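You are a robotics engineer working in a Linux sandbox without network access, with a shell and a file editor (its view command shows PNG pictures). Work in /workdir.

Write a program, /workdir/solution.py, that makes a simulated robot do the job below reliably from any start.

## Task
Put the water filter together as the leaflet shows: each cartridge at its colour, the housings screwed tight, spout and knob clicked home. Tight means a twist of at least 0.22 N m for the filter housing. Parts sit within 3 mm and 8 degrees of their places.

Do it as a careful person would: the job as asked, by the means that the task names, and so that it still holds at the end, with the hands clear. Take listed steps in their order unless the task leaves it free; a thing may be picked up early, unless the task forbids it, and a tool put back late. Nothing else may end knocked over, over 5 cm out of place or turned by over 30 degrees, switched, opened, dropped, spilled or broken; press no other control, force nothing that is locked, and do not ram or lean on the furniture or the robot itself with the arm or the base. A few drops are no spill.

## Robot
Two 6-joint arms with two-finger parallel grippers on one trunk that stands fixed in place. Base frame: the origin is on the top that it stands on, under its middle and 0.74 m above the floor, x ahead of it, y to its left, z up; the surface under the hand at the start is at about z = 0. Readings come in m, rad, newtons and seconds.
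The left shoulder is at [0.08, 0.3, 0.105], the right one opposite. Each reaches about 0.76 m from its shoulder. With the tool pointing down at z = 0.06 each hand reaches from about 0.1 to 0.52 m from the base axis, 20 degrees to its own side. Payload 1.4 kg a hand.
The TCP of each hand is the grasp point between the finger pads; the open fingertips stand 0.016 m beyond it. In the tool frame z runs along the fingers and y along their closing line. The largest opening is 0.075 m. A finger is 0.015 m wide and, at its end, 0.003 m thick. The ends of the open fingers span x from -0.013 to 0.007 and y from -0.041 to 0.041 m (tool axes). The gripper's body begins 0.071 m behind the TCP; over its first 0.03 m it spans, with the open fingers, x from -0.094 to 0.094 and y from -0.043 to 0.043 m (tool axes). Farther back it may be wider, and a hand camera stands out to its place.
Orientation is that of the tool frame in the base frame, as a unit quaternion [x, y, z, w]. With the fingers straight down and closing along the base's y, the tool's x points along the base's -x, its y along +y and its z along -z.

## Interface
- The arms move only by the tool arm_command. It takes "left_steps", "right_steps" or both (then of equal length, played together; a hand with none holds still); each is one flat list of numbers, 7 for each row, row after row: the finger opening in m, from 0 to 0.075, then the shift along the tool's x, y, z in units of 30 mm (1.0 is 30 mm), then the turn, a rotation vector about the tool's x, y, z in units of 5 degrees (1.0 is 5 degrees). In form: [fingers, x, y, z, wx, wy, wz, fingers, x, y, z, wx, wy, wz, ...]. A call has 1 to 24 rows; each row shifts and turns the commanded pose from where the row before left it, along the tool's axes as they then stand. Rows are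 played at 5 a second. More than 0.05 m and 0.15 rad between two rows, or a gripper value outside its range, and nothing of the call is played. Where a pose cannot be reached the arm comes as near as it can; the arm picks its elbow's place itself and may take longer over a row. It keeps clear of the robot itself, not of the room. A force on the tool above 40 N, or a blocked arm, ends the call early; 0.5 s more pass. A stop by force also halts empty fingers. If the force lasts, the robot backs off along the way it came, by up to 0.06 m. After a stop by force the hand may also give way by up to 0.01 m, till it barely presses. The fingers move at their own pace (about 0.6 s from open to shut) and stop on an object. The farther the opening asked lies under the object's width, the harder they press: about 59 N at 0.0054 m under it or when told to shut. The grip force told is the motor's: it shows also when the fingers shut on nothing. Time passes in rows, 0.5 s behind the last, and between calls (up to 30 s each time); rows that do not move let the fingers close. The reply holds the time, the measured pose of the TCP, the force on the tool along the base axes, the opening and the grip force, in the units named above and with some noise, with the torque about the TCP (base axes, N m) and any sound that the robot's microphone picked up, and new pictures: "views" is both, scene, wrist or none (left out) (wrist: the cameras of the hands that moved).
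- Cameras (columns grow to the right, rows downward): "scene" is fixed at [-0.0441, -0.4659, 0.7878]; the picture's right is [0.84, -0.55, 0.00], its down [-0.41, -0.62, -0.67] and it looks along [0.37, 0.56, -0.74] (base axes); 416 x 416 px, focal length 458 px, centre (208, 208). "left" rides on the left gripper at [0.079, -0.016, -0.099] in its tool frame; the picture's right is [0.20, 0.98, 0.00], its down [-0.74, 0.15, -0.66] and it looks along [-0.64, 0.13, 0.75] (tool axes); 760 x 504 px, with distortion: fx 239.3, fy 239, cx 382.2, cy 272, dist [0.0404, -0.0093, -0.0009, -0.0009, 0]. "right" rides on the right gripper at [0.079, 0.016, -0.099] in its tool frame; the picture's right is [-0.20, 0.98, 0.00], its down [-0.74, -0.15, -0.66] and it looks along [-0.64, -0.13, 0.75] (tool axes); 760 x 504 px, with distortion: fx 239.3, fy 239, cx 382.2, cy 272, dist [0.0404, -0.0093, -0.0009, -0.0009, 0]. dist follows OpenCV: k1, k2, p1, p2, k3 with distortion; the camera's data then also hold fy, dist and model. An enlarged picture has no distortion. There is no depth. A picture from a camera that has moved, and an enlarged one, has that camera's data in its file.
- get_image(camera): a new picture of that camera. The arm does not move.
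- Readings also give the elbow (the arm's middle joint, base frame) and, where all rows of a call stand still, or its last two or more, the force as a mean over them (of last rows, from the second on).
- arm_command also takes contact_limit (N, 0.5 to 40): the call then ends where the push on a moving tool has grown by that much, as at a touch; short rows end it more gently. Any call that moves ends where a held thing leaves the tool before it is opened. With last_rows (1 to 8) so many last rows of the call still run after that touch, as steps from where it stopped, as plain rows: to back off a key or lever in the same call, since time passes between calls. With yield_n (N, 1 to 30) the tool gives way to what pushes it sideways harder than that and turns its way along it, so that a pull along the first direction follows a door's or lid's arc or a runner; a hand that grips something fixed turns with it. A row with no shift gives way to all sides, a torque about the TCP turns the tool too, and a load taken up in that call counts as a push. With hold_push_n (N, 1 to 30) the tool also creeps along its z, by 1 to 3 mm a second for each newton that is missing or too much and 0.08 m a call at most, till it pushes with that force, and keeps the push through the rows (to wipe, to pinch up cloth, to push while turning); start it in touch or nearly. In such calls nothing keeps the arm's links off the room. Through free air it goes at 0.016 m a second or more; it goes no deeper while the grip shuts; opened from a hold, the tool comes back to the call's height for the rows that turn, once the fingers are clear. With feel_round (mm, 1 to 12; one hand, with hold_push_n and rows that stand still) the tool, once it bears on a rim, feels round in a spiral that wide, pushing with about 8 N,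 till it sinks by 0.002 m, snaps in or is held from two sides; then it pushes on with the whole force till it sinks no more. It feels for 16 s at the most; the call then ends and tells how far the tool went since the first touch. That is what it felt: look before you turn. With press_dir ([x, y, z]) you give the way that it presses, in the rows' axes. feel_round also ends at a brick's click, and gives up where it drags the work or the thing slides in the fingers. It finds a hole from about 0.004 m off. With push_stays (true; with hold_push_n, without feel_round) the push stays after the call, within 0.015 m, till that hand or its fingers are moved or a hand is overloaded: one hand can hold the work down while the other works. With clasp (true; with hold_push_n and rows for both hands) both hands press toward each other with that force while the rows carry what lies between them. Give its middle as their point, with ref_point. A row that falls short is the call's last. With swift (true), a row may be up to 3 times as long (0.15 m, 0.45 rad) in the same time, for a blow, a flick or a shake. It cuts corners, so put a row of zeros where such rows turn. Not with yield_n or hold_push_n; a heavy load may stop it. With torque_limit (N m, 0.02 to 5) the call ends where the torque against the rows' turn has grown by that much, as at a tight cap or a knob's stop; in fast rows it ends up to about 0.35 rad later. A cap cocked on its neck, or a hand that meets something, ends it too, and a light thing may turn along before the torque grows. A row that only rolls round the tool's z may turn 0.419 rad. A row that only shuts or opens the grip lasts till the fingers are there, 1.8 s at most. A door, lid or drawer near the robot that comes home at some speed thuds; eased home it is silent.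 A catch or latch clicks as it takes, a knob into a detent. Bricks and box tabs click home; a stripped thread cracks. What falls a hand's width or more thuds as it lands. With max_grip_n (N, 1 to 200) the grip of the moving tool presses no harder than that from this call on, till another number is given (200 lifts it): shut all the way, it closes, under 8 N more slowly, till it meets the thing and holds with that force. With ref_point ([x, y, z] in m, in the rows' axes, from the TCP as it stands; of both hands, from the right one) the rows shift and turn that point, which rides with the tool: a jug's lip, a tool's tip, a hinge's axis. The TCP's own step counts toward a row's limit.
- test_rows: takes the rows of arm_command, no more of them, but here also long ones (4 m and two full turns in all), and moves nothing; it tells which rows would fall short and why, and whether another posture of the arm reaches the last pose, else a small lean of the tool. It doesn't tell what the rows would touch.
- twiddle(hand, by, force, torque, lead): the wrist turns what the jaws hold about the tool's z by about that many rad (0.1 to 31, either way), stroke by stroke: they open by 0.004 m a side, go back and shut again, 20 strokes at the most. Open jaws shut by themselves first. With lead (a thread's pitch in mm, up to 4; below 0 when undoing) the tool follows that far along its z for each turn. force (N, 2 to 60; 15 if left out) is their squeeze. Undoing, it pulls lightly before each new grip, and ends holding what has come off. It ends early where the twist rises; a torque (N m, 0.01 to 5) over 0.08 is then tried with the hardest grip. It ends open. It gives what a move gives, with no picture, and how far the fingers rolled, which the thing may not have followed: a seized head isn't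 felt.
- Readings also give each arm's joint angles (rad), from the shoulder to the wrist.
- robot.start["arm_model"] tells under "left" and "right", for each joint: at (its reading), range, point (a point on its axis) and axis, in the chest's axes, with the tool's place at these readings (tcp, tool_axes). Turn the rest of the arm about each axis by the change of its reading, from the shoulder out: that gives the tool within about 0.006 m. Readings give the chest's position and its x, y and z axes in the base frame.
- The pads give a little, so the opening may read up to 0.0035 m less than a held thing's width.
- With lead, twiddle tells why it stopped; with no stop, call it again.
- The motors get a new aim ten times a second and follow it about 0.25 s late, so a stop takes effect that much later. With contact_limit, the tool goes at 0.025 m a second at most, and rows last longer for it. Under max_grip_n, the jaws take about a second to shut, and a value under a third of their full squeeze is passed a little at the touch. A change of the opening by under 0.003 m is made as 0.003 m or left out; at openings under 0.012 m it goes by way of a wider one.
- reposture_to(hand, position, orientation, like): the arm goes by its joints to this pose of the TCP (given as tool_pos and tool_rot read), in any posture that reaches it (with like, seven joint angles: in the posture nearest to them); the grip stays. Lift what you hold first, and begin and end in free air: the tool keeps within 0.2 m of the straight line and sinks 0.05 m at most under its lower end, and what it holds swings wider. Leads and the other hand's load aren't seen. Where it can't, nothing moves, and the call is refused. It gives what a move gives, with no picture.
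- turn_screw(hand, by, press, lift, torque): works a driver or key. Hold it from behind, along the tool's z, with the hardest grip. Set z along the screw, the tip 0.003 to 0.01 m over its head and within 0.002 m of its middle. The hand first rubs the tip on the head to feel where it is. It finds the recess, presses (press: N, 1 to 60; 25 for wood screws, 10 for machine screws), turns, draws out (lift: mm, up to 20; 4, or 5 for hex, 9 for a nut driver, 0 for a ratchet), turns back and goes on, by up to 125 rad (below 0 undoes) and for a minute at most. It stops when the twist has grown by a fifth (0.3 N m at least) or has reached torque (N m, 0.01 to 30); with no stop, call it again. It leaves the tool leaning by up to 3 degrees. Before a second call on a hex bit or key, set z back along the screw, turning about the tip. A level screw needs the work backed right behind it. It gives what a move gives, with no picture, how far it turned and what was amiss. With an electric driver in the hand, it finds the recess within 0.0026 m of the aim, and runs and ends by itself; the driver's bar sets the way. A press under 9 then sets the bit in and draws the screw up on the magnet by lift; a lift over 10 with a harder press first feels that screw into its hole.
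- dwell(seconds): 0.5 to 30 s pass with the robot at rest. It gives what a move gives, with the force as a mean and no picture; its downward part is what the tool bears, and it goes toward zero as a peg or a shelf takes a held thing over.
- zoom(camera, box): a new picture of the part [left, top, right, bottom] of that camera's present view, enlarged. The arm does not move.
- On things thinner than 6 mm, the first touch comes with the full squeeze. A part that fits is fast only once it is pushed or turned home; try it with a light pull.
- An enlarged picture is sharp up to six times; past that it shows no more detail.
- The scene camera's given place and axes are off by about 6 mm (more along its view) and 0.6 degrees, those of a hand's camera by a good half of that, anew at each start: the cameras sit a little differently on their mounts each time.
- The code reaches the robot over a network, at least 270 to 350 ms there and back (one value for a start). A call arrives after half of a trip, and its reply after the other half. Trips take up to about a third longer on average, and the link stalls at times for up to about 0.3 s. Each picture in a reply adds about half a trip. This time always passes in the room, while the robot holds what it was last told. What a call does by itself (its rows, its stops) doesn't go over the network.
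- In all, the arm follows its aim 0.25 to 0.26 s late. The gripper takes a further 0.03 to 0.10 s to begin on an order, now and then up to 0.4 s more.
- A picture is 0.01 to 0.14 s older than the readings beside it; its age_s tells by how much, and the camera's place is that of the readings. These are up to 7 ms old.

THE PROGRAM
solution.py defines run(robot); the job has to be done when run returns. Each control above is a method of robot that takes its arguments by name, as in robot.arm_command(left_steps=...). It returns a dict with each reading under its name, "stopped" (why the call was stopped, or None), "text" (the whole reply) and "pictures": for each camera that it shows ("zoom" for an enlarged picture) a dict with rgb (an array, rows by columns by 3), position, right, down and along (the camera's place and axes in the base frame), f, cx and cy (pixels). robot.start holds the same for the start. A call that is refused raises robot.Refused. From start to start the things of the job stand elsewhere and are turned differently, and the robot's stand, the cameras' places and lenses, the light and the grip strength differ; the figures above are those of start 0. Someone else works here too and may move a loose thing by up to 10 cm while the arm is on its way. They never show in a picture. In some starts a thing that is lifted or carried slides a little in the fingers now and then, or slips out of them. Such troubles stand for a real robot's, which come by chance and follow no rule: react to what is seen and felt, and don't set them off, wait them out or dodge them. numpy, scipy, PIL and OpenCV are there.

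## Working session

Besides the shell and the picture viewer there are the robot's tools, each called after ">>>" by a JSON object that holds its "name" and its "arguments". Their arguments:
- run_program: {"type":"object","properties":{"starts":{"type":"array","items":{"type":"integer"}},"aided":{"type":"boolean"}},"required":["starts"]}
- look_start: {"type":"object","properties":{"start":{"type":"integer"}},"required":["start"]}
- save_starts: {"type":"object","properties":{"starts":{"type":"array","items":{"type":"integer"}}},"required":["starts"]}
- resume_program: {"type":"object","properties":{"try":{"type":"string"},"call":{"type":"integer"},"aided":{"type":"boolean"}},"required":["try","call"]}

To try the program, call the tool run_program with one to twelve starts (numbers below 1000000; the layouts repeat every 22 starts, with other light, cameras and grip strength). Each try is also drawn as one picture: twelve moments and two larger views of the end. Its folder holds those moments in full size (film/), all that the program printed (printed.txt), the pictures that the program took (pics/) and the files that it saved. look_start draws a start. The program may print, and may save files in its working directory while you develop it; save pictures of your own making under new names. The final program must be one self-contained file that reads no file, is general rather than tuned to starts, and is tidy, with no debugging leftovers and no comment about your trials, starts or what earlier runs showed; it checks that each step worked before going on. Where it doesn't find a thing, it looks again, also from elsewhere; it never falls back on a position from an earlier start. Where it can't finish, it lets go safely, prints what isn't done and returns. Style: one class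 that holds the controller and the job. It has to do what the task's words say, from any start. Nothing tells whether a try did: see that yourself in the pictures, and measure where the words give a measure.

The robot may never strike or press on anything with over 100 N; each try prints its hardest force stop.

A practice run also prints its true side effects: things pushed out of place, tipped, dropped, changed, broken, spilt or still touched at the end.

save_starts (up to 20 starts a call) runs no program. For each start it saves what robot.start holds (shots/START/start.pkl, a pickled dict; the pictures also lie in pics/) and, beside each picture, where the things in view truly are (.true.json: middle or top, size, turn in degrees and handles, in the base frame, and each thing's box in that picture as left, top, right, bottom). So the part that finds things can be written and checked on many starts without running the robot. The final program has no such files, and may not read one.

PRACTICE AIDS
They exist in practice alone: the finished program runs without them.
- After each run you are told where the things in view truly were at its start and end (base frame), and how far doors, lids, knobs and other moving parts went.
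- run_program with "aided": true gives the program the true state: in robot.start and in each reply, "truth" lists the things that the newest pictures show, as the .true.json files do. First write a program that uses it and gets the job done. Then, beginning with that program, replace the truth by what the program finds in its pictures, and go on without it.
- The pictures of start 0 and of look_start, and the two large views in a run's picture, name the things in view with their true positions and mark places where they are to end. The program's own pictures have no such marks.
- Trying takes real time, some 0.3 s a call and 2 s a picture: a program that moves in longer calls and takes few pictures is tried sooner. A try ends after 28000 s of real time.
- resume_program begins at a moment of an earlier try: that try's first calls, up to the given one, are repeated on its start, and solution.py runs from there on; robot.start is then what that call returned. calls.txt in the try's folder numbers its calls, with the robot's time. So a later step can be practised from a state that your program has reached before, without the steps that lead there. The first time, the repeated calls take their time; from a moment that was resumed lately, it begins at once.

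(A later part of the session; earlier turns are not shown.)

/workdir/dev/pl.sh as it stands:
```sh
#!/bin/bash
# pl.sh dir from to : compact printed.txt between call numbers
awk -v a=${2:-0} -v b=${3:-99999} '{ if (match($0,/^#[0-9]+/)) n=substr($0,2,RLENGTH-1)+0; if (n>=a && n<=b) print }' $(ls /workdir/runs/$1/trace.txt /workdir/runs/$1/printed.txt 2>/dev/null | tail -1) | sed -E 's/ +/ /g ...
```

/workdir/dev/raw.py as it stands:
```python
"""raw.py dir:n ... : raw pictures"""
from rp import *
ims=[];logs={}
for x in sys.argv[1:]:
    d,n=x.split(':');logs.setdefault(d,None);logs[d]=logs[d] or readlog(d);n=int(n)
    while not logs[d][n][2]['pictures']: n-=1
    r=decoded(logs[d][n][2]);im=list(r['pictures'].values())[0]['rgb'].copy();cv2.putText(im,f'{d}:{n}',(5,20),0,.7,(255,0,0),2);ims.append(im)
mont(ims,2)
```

```bash
cd /workdir/dev; ./pl.sh 043_start10 648 672 | cut -c1-170; ./pl.sh 043_start10 700 760 | cut -c1-170 | grep -v " look [lr]" | head -40;  python raw.py 043_start10:669 043_start10:685
```

```text
#655 1428s shut 25.0 42.5
#657 1430s look r 20 0.8 
 inspect H0 [28, 20, 14] 1.00 of 21 [203.7 -117.7 40.2] ax [3. -4. 1000.] moved [0.7 -0.4 0.7] ERR [-1.2 1.3 -0.8] tilt 0.3/0
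#660 1442s look r 138 0.75 
 inspect H0 [21, 11, 9] 0.86 of 21 [-21.8 -111.2 70.1] ax [15. 11. 1000.] moved [1.3 1.9 -1.5] ERR [2.4 3.9 -2.9] tilt 1.0/0
#666 1451s lower 15.0 [-25.4 -113.8 65.9] ax [-1. 2. 1000.]
#667 1451s look r 119 0.77 
 inspect H0 [20, 12, 7] 0.82 of 22 [-24.6 -112.5 65. ] ax [9. 4. 1000.] moved [0.9 1.6 -0.8] ERR [3.5 4.6 -3. ] tilt 0.6/1
#670 1457s lower 13.0 [-25.7 -114.4 62.1] ax [-4. 2. 1000.]
#672 1460s press 2.5 [-24.7 -110.9 56.5] ax [-7. -14. 1000.] [-0.2, 0.9, 3.8] 
 teal knob n1 39 1.00 1.00/1.00 [-47.7 -131.1 54.2] ax [674. 712. 197.] moved [1.4 0.8 -0.5] ERR [2.7 3.8 -2.6] tilt 78.6/90
#700 1523s take teal knob [-32.9 -115.4 58.5] ax [-674. -712. -197.] left tilt 90 at [-8. 0. 14.]
 teal knob n1 26 0.62 0.53/0.93 [-35.2 -117.9 59.1] ax [-718. -669. -196.] moved [-2.8 -2.1 0.6] ERR [-0.1 1.7 -2. ] tilt 101.3/90
#708 1554s shut 24.5 40.9
 inspect H0 [20, 15, 19] 0.95 of 22 [-35.6 -119.2 84.8] ax [-719. -672. -176.] moved [-1.5 -1.1 -2.1] ERR [-1.5 0.4 -3.2] tilt 100.1/91
 inspect H0 [22, 16, 21] 0.96 of 23 [-118.9 -104.2 39.8] ax [3. -1000. 23.] moved [0.1 -0.6 -1. ] ERR [-0.9 -1.2 -3. ] tilt 88.7/80
#712 1565s set down at [-120. -103. 12.7] [-0. -1. 0.]
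#713 1569s lower 8.0 [-120.4 -103.3 20.9] ax [1. -1000. -0.]
#715 1572s press 2.5 [-120.2 -105.9 11. ] ax [2. -1000. 8.] [-0.1, -0.1, 0.9] 
#718 1577s === step 9 teal knob try 3
 teal knob n1 43 1.00 1.00/1.00 [-123. -94.1 8.8] ax [-63. -998. -1.] moved [-3.7 8.9 -3.9] ERR [-4.7 11.9 -4.2] tilt 90.1/90
 teal knob n1 42 1.00 1.00/1.00 [-123.1 -97.5 7.5] ax [-25. -1000. 0.] moved [0.3 -3.4 -1.3] ERR [-4.4 8.5 -5.5] tilt 90.0/90
 teal knob n1 42 1.00 1.00/1.00 [-118.7 -99.3 7.5] ax [-14. -1000. 1.] moved [4.5 -1.7 0. ] ERR [0.2 6.8 -5.5] tilt 89.9/90
#728 1604s take teal knob [-118.7 -99.3 12.7] ax [-14. -1000. 0.] right tilt -45 at [-6.4 0. 17.9]
 teal knob n1 39 0.93 0.99/0.99 [-119.7 -101.9 11.1] ax [-8. -1000. 4.] moved [-1. -2.6 -1.5] ERR [-0.8 4.1 -1.8] tilt 89.8/90
#739 1625s shut 24.7 43.5
 inspect H0 [20, 15, 10] 0.84 of 19 [-120.7 -104.3 38.2] ax [-1. -1000. 21.] moved [0.6 -1.2 -1.4] ERR [1.3 2.7 -1.6] tilt 88.8/90
 inspect H0 [24, 16, 8] 0.86 of 21 [-27.1 -113.5 76.7] ax [-16. -14. 1000.] moved [-0.2 -0.2 0.6] ERR [0.7 0.3 -1.3] tilt 1.2/2
#745 1644s lower 15.0 [-25.5 -114.4 63.9] ax [-7. -0. 1000.]
 inspect H0 [22, 15, 10] 0.89 of 19 [-25.4 -114.5 64.2] ax [-18. 1. 1000.] moved [-0. -0. 0.3] ERR [1.4 0.5 -0.8] tilt 1.0/1
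#748 1648s lower 13.0 [-25.9 -115.2 61.9] ax [-4. 2. 1000.]
#750 1651s press 2.5 [-25.9 -113.4 49.3] ax [-1. -2. 1000.] [0.8, -0.4, 3.0] 
#751 1652s press 7 [-26.7 -113.3 46.9] ax [7. -4. 1000.] [0.5, -0.6, 8.2] 
#752 1654s press 12 [-27.2 -113.1 45.6] ax [8. -6. 1000.] [0.3, 1.1, 13.4] 
 #753 heard: snap
#753 1656s press 16 [-27. -113.1 43.9] ax [8. -3. 1000.] [1.1, -1.1, 17.4] CLICK
#754 1657s press 19 [-27.6 -113.1 43.3] ax [10. -0. 1000.] [0.6, -0.1, 21.5] CLICK
 teal knob n1 41 1.00 1.00/1.00 [-26.1 -113.8 48.5] ax [-1. -1. 1000.] moved [-0.1 0.2 -0.5] ERR [-1.1 0.2 -0.5] tilt 0.1/0
#758 1664s === step 9 teal knob try 4
#759 1664s === step 10 chrome spout try 1
#760 1664s take chrome spout [150.8 -159.3 12.2] ax [-12. -66. 998.] right tilt 40 at [0.5 -0. 112.2]
 no route (0.02, 0.5)
 no route (0.02, 0.1)
```

```bash
cd /workdir/dev; wc -l src/*; cat src/10_geometry.py src/20_arm.py src/30_vision.py
```

```text
   134 src/10_geometry.py
   192 src/20_arm.py
   193 src/30_vision.py
   172 src/40_product.py
   154 src/50_finding.py
    48 src/55_grips.py
   244 src/60_motion.py
   141 src/70_looking.py
   168 src/72_parts.py
   100 src/80_plan.py
   408 src/90_job.py
  1954 total
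"""Puts the three-stage water filter together with two soft, roughly calibrated arms.

Places are kept in the frame of the filter base: origin on the table under its middle, y along it
toward the first stage, z up. The base is the landmark by which cameras and arms are calibrated.
Poses are 4x4 matrices; a part's frame lies in the middle of its lower end, z along its axis.
"""
import math
from itertools import permutations, product
from types import SimpleNamespace as Record

import cv2
import numpy as np
from scipy.spatial.transform import Rotation

X, Y, Z = np.eye(3)
ORIGIN = np.zeros(3)
WAYS = np.arange(24) * math.tau / 24


# ---------------------------------------------------------------- geometry

def norm(v):
    return np.linalg.norm(v, axis=-1)


def unit(v):
    return v / np.maximum(norm(v), 1e-12)[..., None]


def dot(a, b):
    return np.sum(a * b, -1)


def turn(axis, angle=1.0):
    """Rotation matrices for the rotation vectors axis * angle."""
    v = np.asarray(axis) * np.asarray(angle)[..., None]
    size = norm(v)[..., None, None]
    k = np.cross(np.eye(3), unit(v)[..., None, :])
    return np.eye(3) + np.sin(size) * k + (1 - np.cos(size)) * (k @ k)


def frame(place=ORIGIN, axes=np.eye(3)):
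    pose = np.zeros(np.broadcast_shapes(np.shape(place)[:-1], np.shape(axes)[:-2]) + (4, 4))
    pose[..., :3, :3], pose[..., :3, 3], pose[..., 3, 3] = axes, place, 1
    return pose


def inverse(pose):
    back = np.swapaxes(pose[..., :3, :3], -1, -2)
    return frame(-(back @ pose[..., :3, 3:])[..., 0], back)


def apply(pose, points):
    return np.asarray(points) @ np.swapaxes(pose[..., :3, :3], -1, -2) + pose[..., None, :3, 3]


def shifted(pose, by):
    return frame(pose[..., :3, 3] + by, pose[..., :3, :3])


def nudged(pose, step):
    """The pose shifted by step[:3] and turned about its own origin by step[3:]."""
    return frame(pose[:3, 3] + step[..., :3], turn(step[..., 3:]) @ pose[:3, :3])


def step_between(a, b):
    return np.r_[b[:3, 3] - a[:3, 3], Rotation.from_matrix(b[:3, :3] @ a[:3, :3].T).as_rotvec()]


def subdivided(poses, count):
    """These poses with so many even steps from each to the next."""
    shares = np.arange(count)[:, None] / count
    return np.vstack([nudged(a, shares * step_between(a, b)) for a, b in zip(poses, poses[1:])] + [poses[-1:]])


def aligned(a, b):
    """The shortest rotation that takes direction a to direction b."""
    axis = np.cross(a, b)
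    return turn(unit(axis) if norm(axis) > 1e-9 else X, math.atan2(norm(axis), a @ b))


def grid(*ranges):
    return np.stack(np.meshgrid(*ranges, indexing='ij'), -1).reshape(-1, len(ranges))


def box(middle, half, axes=np.eye(3)):
    return Record(pose=frame(middle, axes), half=np.array(half, float), round=False)


def rod(a, b, radius):
    a, b = np.array(a, float), np.array(b, float)
    return Record(pose=frame((a + b) / 2, aligned(Z, unit(b - a))),
                  half=np.array([radius, radius, norm(b - a) / 2]), round=True)


def placed(pose, solids):
    return [Record(pose=pose @ s.pose, half=s.half, round=s.round) for s in solids]


def distance(points, solids, most=0.1):
    """Signed distance of each point from the nearest solid, up to the most."""
    flat = np.ascontiguousarray(points.reshape(-1, 3).T, np.float32)
    least = np.full(flat.shape[1], most, np.float32)
    low, high = flat.min(1, initial=9) - most, flat.max(1, initial=-9) + most
    for solid in solids:
        middle, axes = solid.pose[:3, 3], solid.pose[:3, :3]
        reach = abs(axes) @ solid.half
        if np.all((middle + reach > low) & (middle - reach < high)):
            x, y, z = np.abs(np.float32(axes.T) @ flat - np.float32(middle @ axes)[:, None])
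            hx, hy, hz = solid.half.tolist()
            over = (np.sqrt(x * x + y * y) - hx, z - hz) if solid.round else (x - hx, y - hy, z - hz)
            outside = np.sqrt(sum(np.maximum(o, 0) ** 2 for o in over))
            least = np.minimum(least, np.where(outside > 0, outside, np.maximum.reduce(over)))
    return least.reshape(points.shape[:-1])


def hidden(eye, points, solids, margin=0.002):
    """Which points have a solid, grown by the margin, between them and the eye."""
    result = np.zeros(len(points), bool)
    for solid in solids:
        to_solid = inverse(solid.pose)
        start = apply(to_solid, eye[None])[0]
        ray = apply(to_solid, points) - start + 1e-12
        half = solid.half + margin
        cuts = np.stack([(-half - start) / ray, (half - start) / ray])
        enter = np.maximum(cuts.min(0).max(1), 0)
        leave = np.minimum(cuts.max(0).min(1), 1 - 3 * abs(margin) / norm(ray))
        hit = enter < leave
        if solid.round:
            nearest = np.clip(-(ray[:, :2] @ start[:2]) / dot(ray[:, :2], ray[:, :2]), enter, leave)
            hit &= norm(start[:2] + nearest[:, None] * ray[:, :2]) < half[0]
        result |= hit
    return result


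# ---------------------------------------------------------------- the arms

JOINT_AXES = np.array([Z, Y, Y, Y, Z, X])
JOINT_PLACES = np.array([(0, 0, 0), (0.02, 0, 0.105), (0, 0, 0.264), (0.245, 0, 0.06), (0.074, 0, 0), (0, 0, 0)])
FLANGE = frame((0.1663, 0, -0.044), turn(Y, math.pi / 2))
LOWEST = np.array([-2.3, -1.2, -1.5359, -1.5359, -1.5359, -2.0595])
HIGHEST = np.array([2.3, 2.0595, 1.2, 1.5359, 1.5359, 2.0595])
USUAL = np.array([0, 0.2, -0.2, 1.0, 0, 0])
FRICTION = np.array([4.5, 11, 10, 6, 6, 5.5]) / 1000        # rad by which each joint trails its aim
STIFFNESS = np.array([80, 80, 80, 10, 10, 10])              # N m per rad
BACKLASH = 0.003
LINK_MASSES = np.array([0, 1.4, 1.0, 0.45, 0.4, 0.7])
LINK_MIDDLES = np.array([(0, 0, 0, 1), (0, 0, 0.132, 1), (0.1225, 0, 0.03, 1), (0.037, 0, 0, 1),
                         (0.02, 0, 0, 1), (0.075, 0, -0.005, 1)])
# Upper arm, forearm and wrist as balls of 0.048 m: their middles in the frames of those links.
ARM_BALLS = {1: [(0, 0, 0.185), (0, 0, 0.264)], 2: [(0.03, 0, 0.05), (0.1, 0, 0.055), (0.17, 0, 0.06), (0.245, 0, 0.06)],
             3: [(0.037, 0, 0), (0.074, 0, 0), (0.074, 0, 0.07)]}
WIDEST = 0.075
DOWN = turn(Y, math.pi)

# What makes an arm lie elsewhere than it reads: for each joint an offset, a gain, bending and play
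# under gravity, and play against its motion; then shift and turn of the foot and of the camera.
ERROR_MEAN = np.r_[[0] * 6, 0, 6, -4, -10, -2, 0, [0] * 12, -2, [0] * 5, 0, 0, 0, 0, -15, 0, [0] * 6] / 1000
ERROR_SPREAD = np.r_[25, 25, 25, 30, 30, 30, [10] * 6, 3, 4, 4, 15, 15, 15, [4] * 6, 2, 1, 1, 1, 2, 2,
                     15, 15, 5, 8, 9, 20, 0.7, 0.7, 0.7, 4, 4, 4] / 1000
JOINT_SCATTER = 0.002                                       # rad left unexplained by that model

# A finger's sections in the tool frame (mm): z, its far edge in x, its thickness. Its near face is x = 7.
FINGER = np.array([(16, -4, 3), (9, -10.5, 4.2), (0, -18.5, 5.8), (-11, -28, 7.7), (-20, -36, 11),
                   (-34, -49, 17), (-46, -65, 22), (-56, -96, 28), (-70, -96, 29)])
# The edges of a finger that its own camera sees as the outline (mm).
FINGER_OUTER = np.array([(6.9, 2.8, 15.9), (6.9, 5.7, -0.1), (7.1, 7.5, -11), (7.3, 10.8, -19.6),
                         (7.3, 15.4, -30.5), (7.4, 21.1, -44.2), (6.2, 25, -51.2)])
FINGER_INNER = np.array([(-3.2, 0.2, 17.1), (-10.5, 0.2, 9.2), (-18, 0.2, 0.7), (-34.2, 1.3, -17.7),
                         (-49.9, 2.3, -35.4)])


def links(q):
    """Frames of the six links and of the tool, seen from the arm's foot."""
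    joints = frame(JOINT_PLACES, turn(JOINT_AXES, q))
    frames = [joints[..., 0, :, :]]
    for i in range(1, 6):
        frames.append(frames[-1] @ joints[..., i, :, :])
    return np.stack(frames + [frames[-1] @ FLANGE], -3)


def joint_angles(tool):
    """Angles that give the tool this pose seen from the foot, and how far the elbow is still bent."""
    hand = tool @ inverse(FLANGE)
    wrist = hand[..., :3, 3]
    swing = np.arctan2(wrist[..., 1], wrist[..., 0])
    axes = turn(Z, -swing) @ hand[..., :3, :3]
    pitch = (np.arctan2(-axes[..., 2, 0], axes[..., 0, 0]) + math.pi / 2) % math.tau - math.pi / 2
    out = norm(wrist[..., :2]) - 0.02 - 0.074 * np.cos(pitch)
    up = wrist[..., 2] - 0.105 + 0.074 * np.sin(pitch)
    upper, fore, span = 0.264, math.hypot(0.245, 0.06), np.hypot(out, up)
    above = np.arccos(np.clip((upper ** 2 + span ** 2 - fore ** 2) / (2 * upper * span), -1, 1))
    below = np.arccos(np.clip((fore ** 2 + span ** 2 - upper ** 2) / (2 * fore * span), -1, 1))
    shoulder = math.pi / 2 - np.arctan2(up, out) - above
    forearm = math.atan2(0.06, 0.245) - np.arctan2(up, out) + below
    q = [swing, shoulder, forearm - shoulder, pitch - forearm, np.arcsin(np.clip(axes[..., 1, 0], -1, 1)),
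         np.arctan2(-axes[..., 1, 2], axes[..., 1, 1])]
    return np.stack(q, -1), above + below


def new_arm(name):
    side = 1 if name == 'left' else -1
    right, down = unit(np.array([0.2032 * side, 0.9791, -0.0003])), np.array([-0.7386, 0.1532 * side, -0.6565])
    along = unit(np.cross(right, down))
    mount = frame((0.079, -0.0163 * side, -0.099), np.c_[right, np.cross(along, right), along])
    foot = frame((0.06, 0.3 * side, 0))
    return Record(name=name, side=side, told_foot=foot, told_mount=mount, foot=foot, mount=mount,
                  errors=ERROR_MEAN.copy(), doubt=np.diag(ERROR_SPREAD ** 2), sightings=[],
                  local=np.zeros(6), local_q=USUAL, q=None, lag=np.zeros(6), way=np.zeros(6),
                  opening=WIDEST, width=WIDEST, held=None, in_hand=None, way_out=None, failed_at=[])


def error_terms(q, way):
    frames = links(q)[..., :6, :, :]
    moments = (frames @ LINK_MIDDLES[:, :, None])[..., :3, 0] * LINK_MASSES[:, None]
    borne = np.cumsum(LINK_MASSES[::-1])[::-1]
    lever = np.cumsum(moments[..., ::-1, :], -2)[..., ::-1, :] - borne[:, None] * frames[..., :3, 3]
    load = dot((frames[..., :3, :3] @ JOINT_AXES[:, :, None])[..., 0], np.cross(lever, -9.81 * Z))
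    return np.stack([np.ones_like(q), q - USUAL, load, np.tanh(load / 0.05), way + 0 * q], -2)


def angle_errors(arm, q, way, local=True):
    errors = np.sum(error_terms(q, way) * arm.errors[:30].reshape(5, 6), -2)
    return errors + local * arm.local * np.exp(-8 * norm(q - arm.local_q) ** 2)[..., None]


def true_foot(arm):
    return nudged(arm.foot, arm.errors[30:36])


def true_links(arm, q=None, way=None, local=True):
    """Where the links and the tool truly are at these readings."""
    q, way = arm.q if q is None else q, arm.way if way is None else way
    return true_foot(arm) @ links(q + angle_errors(arm, q, way, local))


def tool_pose(arm, q=None):
    return true_links(arm, q)[..., 6, :, :]


def readings_for(arm, tool, way=None):
    """The readings at which the tool truly has this pose, and the room (rad) left to the limits."""
    true, bend = joint_angles(inverse(true_foot(arm)) @ tool)
    q = true
    for _ in range(2):
        q = true - angle_errors(arm, q, arm.way if way is None else way)
    return q, np.minimum(np.minimum(q - LOWEST, HIGHEST - q).min(-1), bend / 2 - 0.15)


def camera_model(arm, q, way, local=False):
    """The hand camera's pose, and how it changes with the arm's errors and with its joints."""
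    frames = true_links(arm, q, way, local)
    camera = frames[6] @ nudged(arm.mount, arm.errors[36:])

    def turning(axes, about):
        return np.vstack([np.cross(axes, camera[:3, 3] - about).T, axes.T])

    by_joint = turning((frames[:6, :3, :3] @ JOINT_AXES[:, :, None])[..., 0], frames[:6, :3, 3])
    by_error = np.hstack([by_joint * term for term in error_terms(q, way)]
                         + [np.eye(6)[:, :3], turning(np.eye(3), true_foot(arm)[:3, 3]),
                            np.kron(np.eye(2), frames[6, :3, :3])])
    return camera, by_error, by_joint


def model_scatter(by_joint):
    return by_joint @ by_joint.T * JOINT_SCATTER ** 2 + np.diag([0.0003] * 3 + [0.001] * 3) ** 2


def calibrate(arm):
    """Fits the arm's errors to all its sightings of the base; the last one also corrects it locally."""
    if not arm.sightings:
        return
    for _ in range(2):
        weight = np.diag(ERROR_SPREAD ** -2.0)
        pull = weight @ (ERROR_MEAN - arm.errors)
        for seen in arm.sightings:
            camera, by_error, by_joint = camera_model(arm, seen.q, seen.way)
            soften = np.linalg.inv(np.eye(6) + seen.weight @ model_scatter(by_joint))
            miss = step_between(camera, seen.pose)
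            known = soften @ seen.weight
            trust = 1.0 if seen is arm.sightings[-1] else 1 / (1 + miss @ known @ miss / 40)
            weight += trust * by_error.T @ known @ by_error
            pull += trust * by_error.T @ (known @ miss + soften @ seen.pull)
        arm.doubt = np.linalg.inv(weight)
        arm.errors = arm.errors + arm.doubt @ pull
    seen = arm.sightings[-1]
    camera, _, by_joint = camera_model(arm, seen.q, seen.way)
    weight = by_joint.T @ seen.weight @ by_joint + np.eye(6) / (1.5 * JOINT_SCATTER) ** 2
    arm.local = np.linalg.solve(weight, by_joint.T @ (seen.weight @ step_between(camera, seen.pose) + seen.pull))
    arm.local_q = seen.q


def finger_points(opening):
    """Points (m) on the skin of the two fingers, one array for each."""
    points = [(x, y, z) for z, far, thick in FINGER for y in (0.03 * (16 - z), thick)
              for x in np.linspace(far, 7, 2 + int((7 - far) / (10 if z > -30 else 22)))]
    return [(np.array(points) / 1000 + Y * opening / 2) * [1, side, 1] for side in (1, -1)]


def hand_balls(side, opening):
    """The hand as balls (x, y, z, radius) in the tool frame."""
    lens = np.array([0.088, -0.018 * side, -0.111])
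    balls = [(*p, 0) for finger in finger_points(opening) for p in finger]
    balls += [(x, y, -0.078, 0.016) for x in np.linspace(-0.082, -0.005, 5) for y in (-0.033, -0.011, 0.011, 0.033)]
    balls += [(-0.044, 0, z, 0.034) for z in (-0.11, -0.135)] + [(*lens, 0.022)]
    balls += [(*p, 0.013) for p in np.linspace((-0.005, 0, -0.122), lens, 5)[:-1]]
    return np.array(balls)


def link_balls(frames):
    return np.concatenate([apply(frames[..., link, :, :], middles) for link, middles in ARM_BALLS.items()], -2)


def arm_solids(arm, q=None):
    frames, reach = true_links(arm, q), arm.width / 2 + 0.029
    pieces = {1: [rod((0, 0, -0.04), (0, 0, 0.304), 0.05)], 2: [rod((-0.02, 0, 0.045), (0.285, 0, 0.06), 0.05)],
              3: [rod((-0.04, 0, 0), (0.114, 0, 0), 0.05), rod((0.074, 0, 0), (0.074, 0, 0.11), 0.045)],
              6: [box((-0.044, 0, -0.07), (0.052, reach, 0.022)), rod((-0.044, 0, -0.09), (-0.044, 0, -0.2), 0.04),
                  box((-0.018, 0, -0.016), (0.028, reach - 0.012, 0.033)), box((0.05, 0, -0.114), (0.055, 0.032, 0.018))]}
    return [solid for link, solids in pieces.items() for solid in placed(frames[link], solids)]


def tool_axes(heading, tilt):
    """Fingers down, their tips leaning by the tilt toward the heading, the camera on the other side."""
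    return turn(Z, heading) @ turn(Y, -np.asarray(tilt)) @ DOWN


# ---------------------------------------------------------------- pictures

# Weights of red, green and blue whose sum falls from the inside of an edge to its outside.
LIGHT = np.ones(3) / 3
INK = -np.array([0, 0.3, 0.7])
ANY = np.zeros(3)                                           # any change of colour will do


def new_view(picture):
    left, _, right = np.linalg.svd(np.c_[picture['right'], picture['down'], picture['along']])
    return Record(image=cv2.GaussianBlur(picture['rgb'].astype(np.float32), (0, 0), 0.6),
                  pose=frame(picture['position'], left @ right), bend=picture.get('dist'),
                  focal=np.array([picture['f'], picture.get('fy', picture['f'])]),
                  centre=np.array([picture['cx'], picture['cy']]) - 0.5,
                  free=np.ones(picture['rgb'].shape[:2], np.uint8), solids=[])


def project(view, points):
    """Pixels of the points; those far to the side or behind land outside the picture."""
    local = (points - view.pose[:3, 3]) @ view.pose[:3, :3]
    depth = np.maximum(local[..., 2], 0.25 * norm(local[..., :2]) + 1e-9)
    x, y = local[..., 0] / depth, local[..., 1] / depth
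    if view.bend is not None:
        k1, k2, p1, p2, _ = view.bend
        r2 = np.minimum(x * x + y * y, 4.5)
        scale = 1 + r2 * (k1 + r2 * k2)
        x, y = x * scale + 2 * p1 * x * y + p2 * (r2 + 2 * x * x), y * scale + p1 * (r2 + 2 * y * y) + 2 * p2 * x * y
    return np.stack([x, y], -1) * view.focal + view.centre


def sample(image, pixels, how=cv2.INTER_LINEAR):
    """The image's values at the pixels, zero outside it."""
    flat = pixels.reshape(-1, 2).astype(np.float32)
    rows = np.resize(flat, (len(flat) // 1024 + 1, 1024, 2))
    values = cv2.remap(image, rows, None, how).reshape((-1,) + image.shape[2:])
    return values[:len(flat)].reshape(pixels.shape[:-1] + image.shape[2:])


def mask_hand(view, opening):
    """Marks what the camera's own hand covers; the view's pose is that in the tool frame."""
    palm = grid((-0.1, -0.04, 0.009), np.linspace(-1, 1, 7) * (opening / 2 + 0.031), (-0.061, -0.09))
    for piece in finger_points(opening) + [palm]:
        cv2.fillConvexPoly(view.free, cv2.convexHull(project(view, piece).astype(np.int32)), 0)
    view.free = cv2.erode(view.free, np.ones((7, 7), np.uint8))


def in_sight(view, points, solids=()):
    return (sample(view.free, project(view, points), cv2.INTER_NEAREST) > 0) \
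        & ~hidden(view.pose[:3, 3], points, view.solids + list(solids))


def edge_rows(points, tangents, outward, colour, keep=True):
    """Edge points as rows: place, direction, the way out of the thing, colour weights."""
    rows = np.hstack(np.broadcast_arrays(points, tangents, outward, colour))
    return rows[np.broadcast_to(keep, len(rows))]


def line(a, b, count, outward, colour, keep=True):
    shares = (np.arange(count)[:, None] + 0.5) / count
    return edge_rows(a + shares * (b - a), unit(b - a), outward, colour, keep)


def spokes(count):
    angles = np.arange(count) * math.tau / count
    return np.c_[np.cos(angles), np.sin(angles), 0 * angles]


def circle(middle, radius, count, colour, keep=True):
    out = spokes(count)
    return edge_rows(middle + radius * out, np.cross(Z, out), out, colour, keep)


def grazing(a, b, radius, eye, side):
    """The normal with which a ray from the eye grazes a rod, on the side that is given."""
    along = unit(b - a)
    to_eye = eye - a - along * ((eye - a) @ along)
    across = unit(np.cross(along, to_eye))
    share = min(radius / norm(to_eye), 1.0)
    return unit(to_eye) * share + across * math.copysign(math.sqrt(1 - share ** 2), across @ side)


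def slab_outline(slab, rounding, corner, eye, spacing, colour):
    """The outline of an upright box with rounded edges, without its corners."""
    rows = []
    for across, along in ((X, Y), (Y, X)):
        half = along * (slab.half @ along - corner)
        for face in (across, -across):
            for lid in (Z, -Z):
                middle = slab.pose[:3, 3] + (face + lid) * (slab.half - rounding)
                out = grazing(middle - half, middle + half, rounding, eye, face + lid)
                rows.append(line(middle - half + rounding * out, middle + half + rounding * out,
                                 int(2 * norm(half) / spacing), out, colour, out @ face >= 0 and out @ lid >= 0))
    return np.vstack(rows)


def moved(pose, edges):
    axes = pose[:3, :3].T
    return np.hstack([apply(pose, edges[:, :3]), edges[:, 3:6] @ axes, edges[:, 6:9] @ axes, edges[:, 9:]])


def trace(view, edges, reach):
    """Seeks each edge point across its edge, within reach pixels.

    Gives by how many pixels the edge lies off, how that changes with the point's place, and
    whether an edge was there.
    """
    pixels = project(view, edges[:, :3])
    slopes = (project(view, edges[:, None, :3] + 1e-5 * np.eye(3)) - pixels[:, None]) / 1e-5
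    along = unit(np.einsum('nk,nkj->nj', edges[:, 3:6], slopes))
    across = along[:, ::-1] * [1, -1]
    across *= np.where(np.einsum('nk,nkj,nj->n', edges[:, 6:9], slopes, across) < 0, -1, 1)[:, None]
    offsets = np.arange(-reach - 1.5, reach + 1.6, 0.5)
    strip = sum(sample(view.image, (pixels + k * along)[:, None] + offsets[:, None] * across[:, None]) for k in (-1, 0, 1)) / 3
    profile = dot(strip, edges[:, None, 9:])
    fall = np.where(edges[:, 9:].any(1)[:, None], profile[:, :-4] - profile[:, 4:], norm(strip[:, :-4] - strip[:, 4:]))
    offsets = offsets[3:-3]
    peak = (fall[:, 1:-1] >= fall[:, :-2]) & (fall[:, 1:-1] > fall[:, 2:])
    merit = np.where(peak, fall[:, 1:-1] / (abs(profile[:, 3:-3]) + 25), 0) / (1 + 0.5 * (offsets / reach) ** 2)
    best = np.argmax(merit >= np.where(edges[:, 9:].any(1), 0.6, 1)[:, None] * merit.max(1, keepdims=True), 1)
    rows = np.arange(len(best))
    before, at, after = (fall[rows, best + i] for i in range(3))
    off = offsets[best] + 0.25 * np.clip((before - after) / np.minimum(before - 2 * at + after, -1e-6), -1, 1)
    return off, np.einsum('nkj,nj->nk', slopes, across), peak[rows, best] & (at > 10)


def fit_pose(pose, prior, doubt, evidence, reaches, sign=1):
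    """Lays edges on pictures by moving a thing (sign 1) or the camera (sign -1).

    evidence(pose, reach) lists views with the edges that they should show. The prior pose and its
    covariance hold what the pictures leave open. Blur may make a thing look a little larger or smaller,
    so that is fitted as a seventh unknown.
    """
    prior_weight = np.diag([0.0] * 6 + [2.0 if sign > 0 else 1e9])
    prior_weight[:6, :6] = np.linalg.inv(doubt)
    for reach in reaches:
        offs, slopes, expected = [np.zeros(0)], [np.zeros((0, 6))], 0
        for view, edges in evidence(pose, reach):
            if len(edges):
                off, slope, found = trace(view, edges, reach)
                offs.append(off[found])
                slopes.append(sign * np.hstack([slope, np.cross(edges[:, :3] - pose[:3, 3], slope)])[found])
                expected += len(edges)
        off, slope = np.concatenate(offs), np.insert(np.vstack(slopes), 6, 1, 1)
        step, home = np.zeros(7), np.r_[step_between(pose, prior), 0]
        for scale in (reach, reach / 2, reach / 4, reach / 4):
            trust = 1 / (1 + ((off - slope @ step) / scale) ** 2) / max(0.8, reach / 3) ** 2
            weight = slope.T @ (trust[:, None] * slope)
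            step = np.linalg.solve(weight + prior_weight, slope.T @ (trust * off) + prior_weight @ home)
        pose = nudged(pose, step[:6])
    left = off - slope @ step
    good, away = int(np.sum(abs(left) < reaches[-1] / 2)), np.r_[step_between(prior, pose), step[6]]
    support = np.sum(2.5 / (1 + (left / 0.8) ** 2)) - expected - away @ prior_weight @ away
    return Record(pose=pose, weight=weight[:6, :6], pull=slope.T[:6] @ (trust * left), good=good,
                  share=good / max(expected, 1), support=support)


def best_move(view, edges, moves, width):
    """Of these rigid moves, the one that lays the edges on the most contrast, width pixels to each side."""
    rays = edges[:, :3] - view.pose[:3, 3]
    out = unit(np.cross(rays, edges[:, 3:6]))
    out *= (np.sign(dot(out, edges[:, 6:9])) * width * norm(rays) / view.focal[0])[:, None]
    scores = []
    for batch in np.array_split(moves, len(moves) // 1000 + 1):
        pixels = [project(view, apply(batch, edges[:, :3] + side * out)) for side in (-1, 1)]
        inner, outer = (dot(sample(view.image, p), edges[:, 9:]) for p in pixels)
        free = sample(view.free, pixels[0], cv2.INTER_NEAREST) * sample(view.free, pixels[1], cv2.INTER_NEAREST)
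        scores.append(np.sum(np.clip(inner - outer, -30, 50) * free, 1))
    return moves[np.argmax(np.concatenate(scores))]


def fit_mount(arm, views):
    """Finds the camera's true place on the hand from the outline of the open fingers."""
    view = Record(**{**vars(views[0]), 'image': np.mean([v.image for v in views], 0), 'pose': arm.told_mount,
                     'free': np.ones_like(views[0].free)})
    rows = []
    for mirror in ([1, 1, 1], [1, -1, 1]):
        outer, inner = ((corners / 1000 + Y * WIDEST / 2) * mirror for corners in (FINGER_OUTER, FINGER_INNER))
        rows += [line(a, b, 5, Y * mirror, -LIGHT) for a, b in zip(outer, outer[1:])]
        rows += [line(a, b, 4, -Y * mirror, -LIGHT) for a, b in zip(inner, inner[1:])]
        rows.append(line(outer[0] - 0.0026 * Y * mirror, outer[0], 1, Z, -LIGHT))
    edges, axes = np.vstack(rows), arm.told_mount[:3, :3]
    across = np.arange(-0.012, 0.0121, 0.0015)
    move = best_move(view, edges, frame(grid(across, across, np.arange(-0.022, 0.0221, 0.002)) @ axes.T), 3)

    def evidence(pose, _):
        view.pose = pose
        return [(view, edges)]

    spread = np.kron(np.eye(2), axes) * [0.003, 0.003, 0.006, 0.003, 0.003, 0.003]
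    return fit_pose(inverse(move) @ arm.told_mount, arm.told_mount, spread @ spread.T, evidence,
                    (6, 4, 3, 2, 1.5), -1)
```

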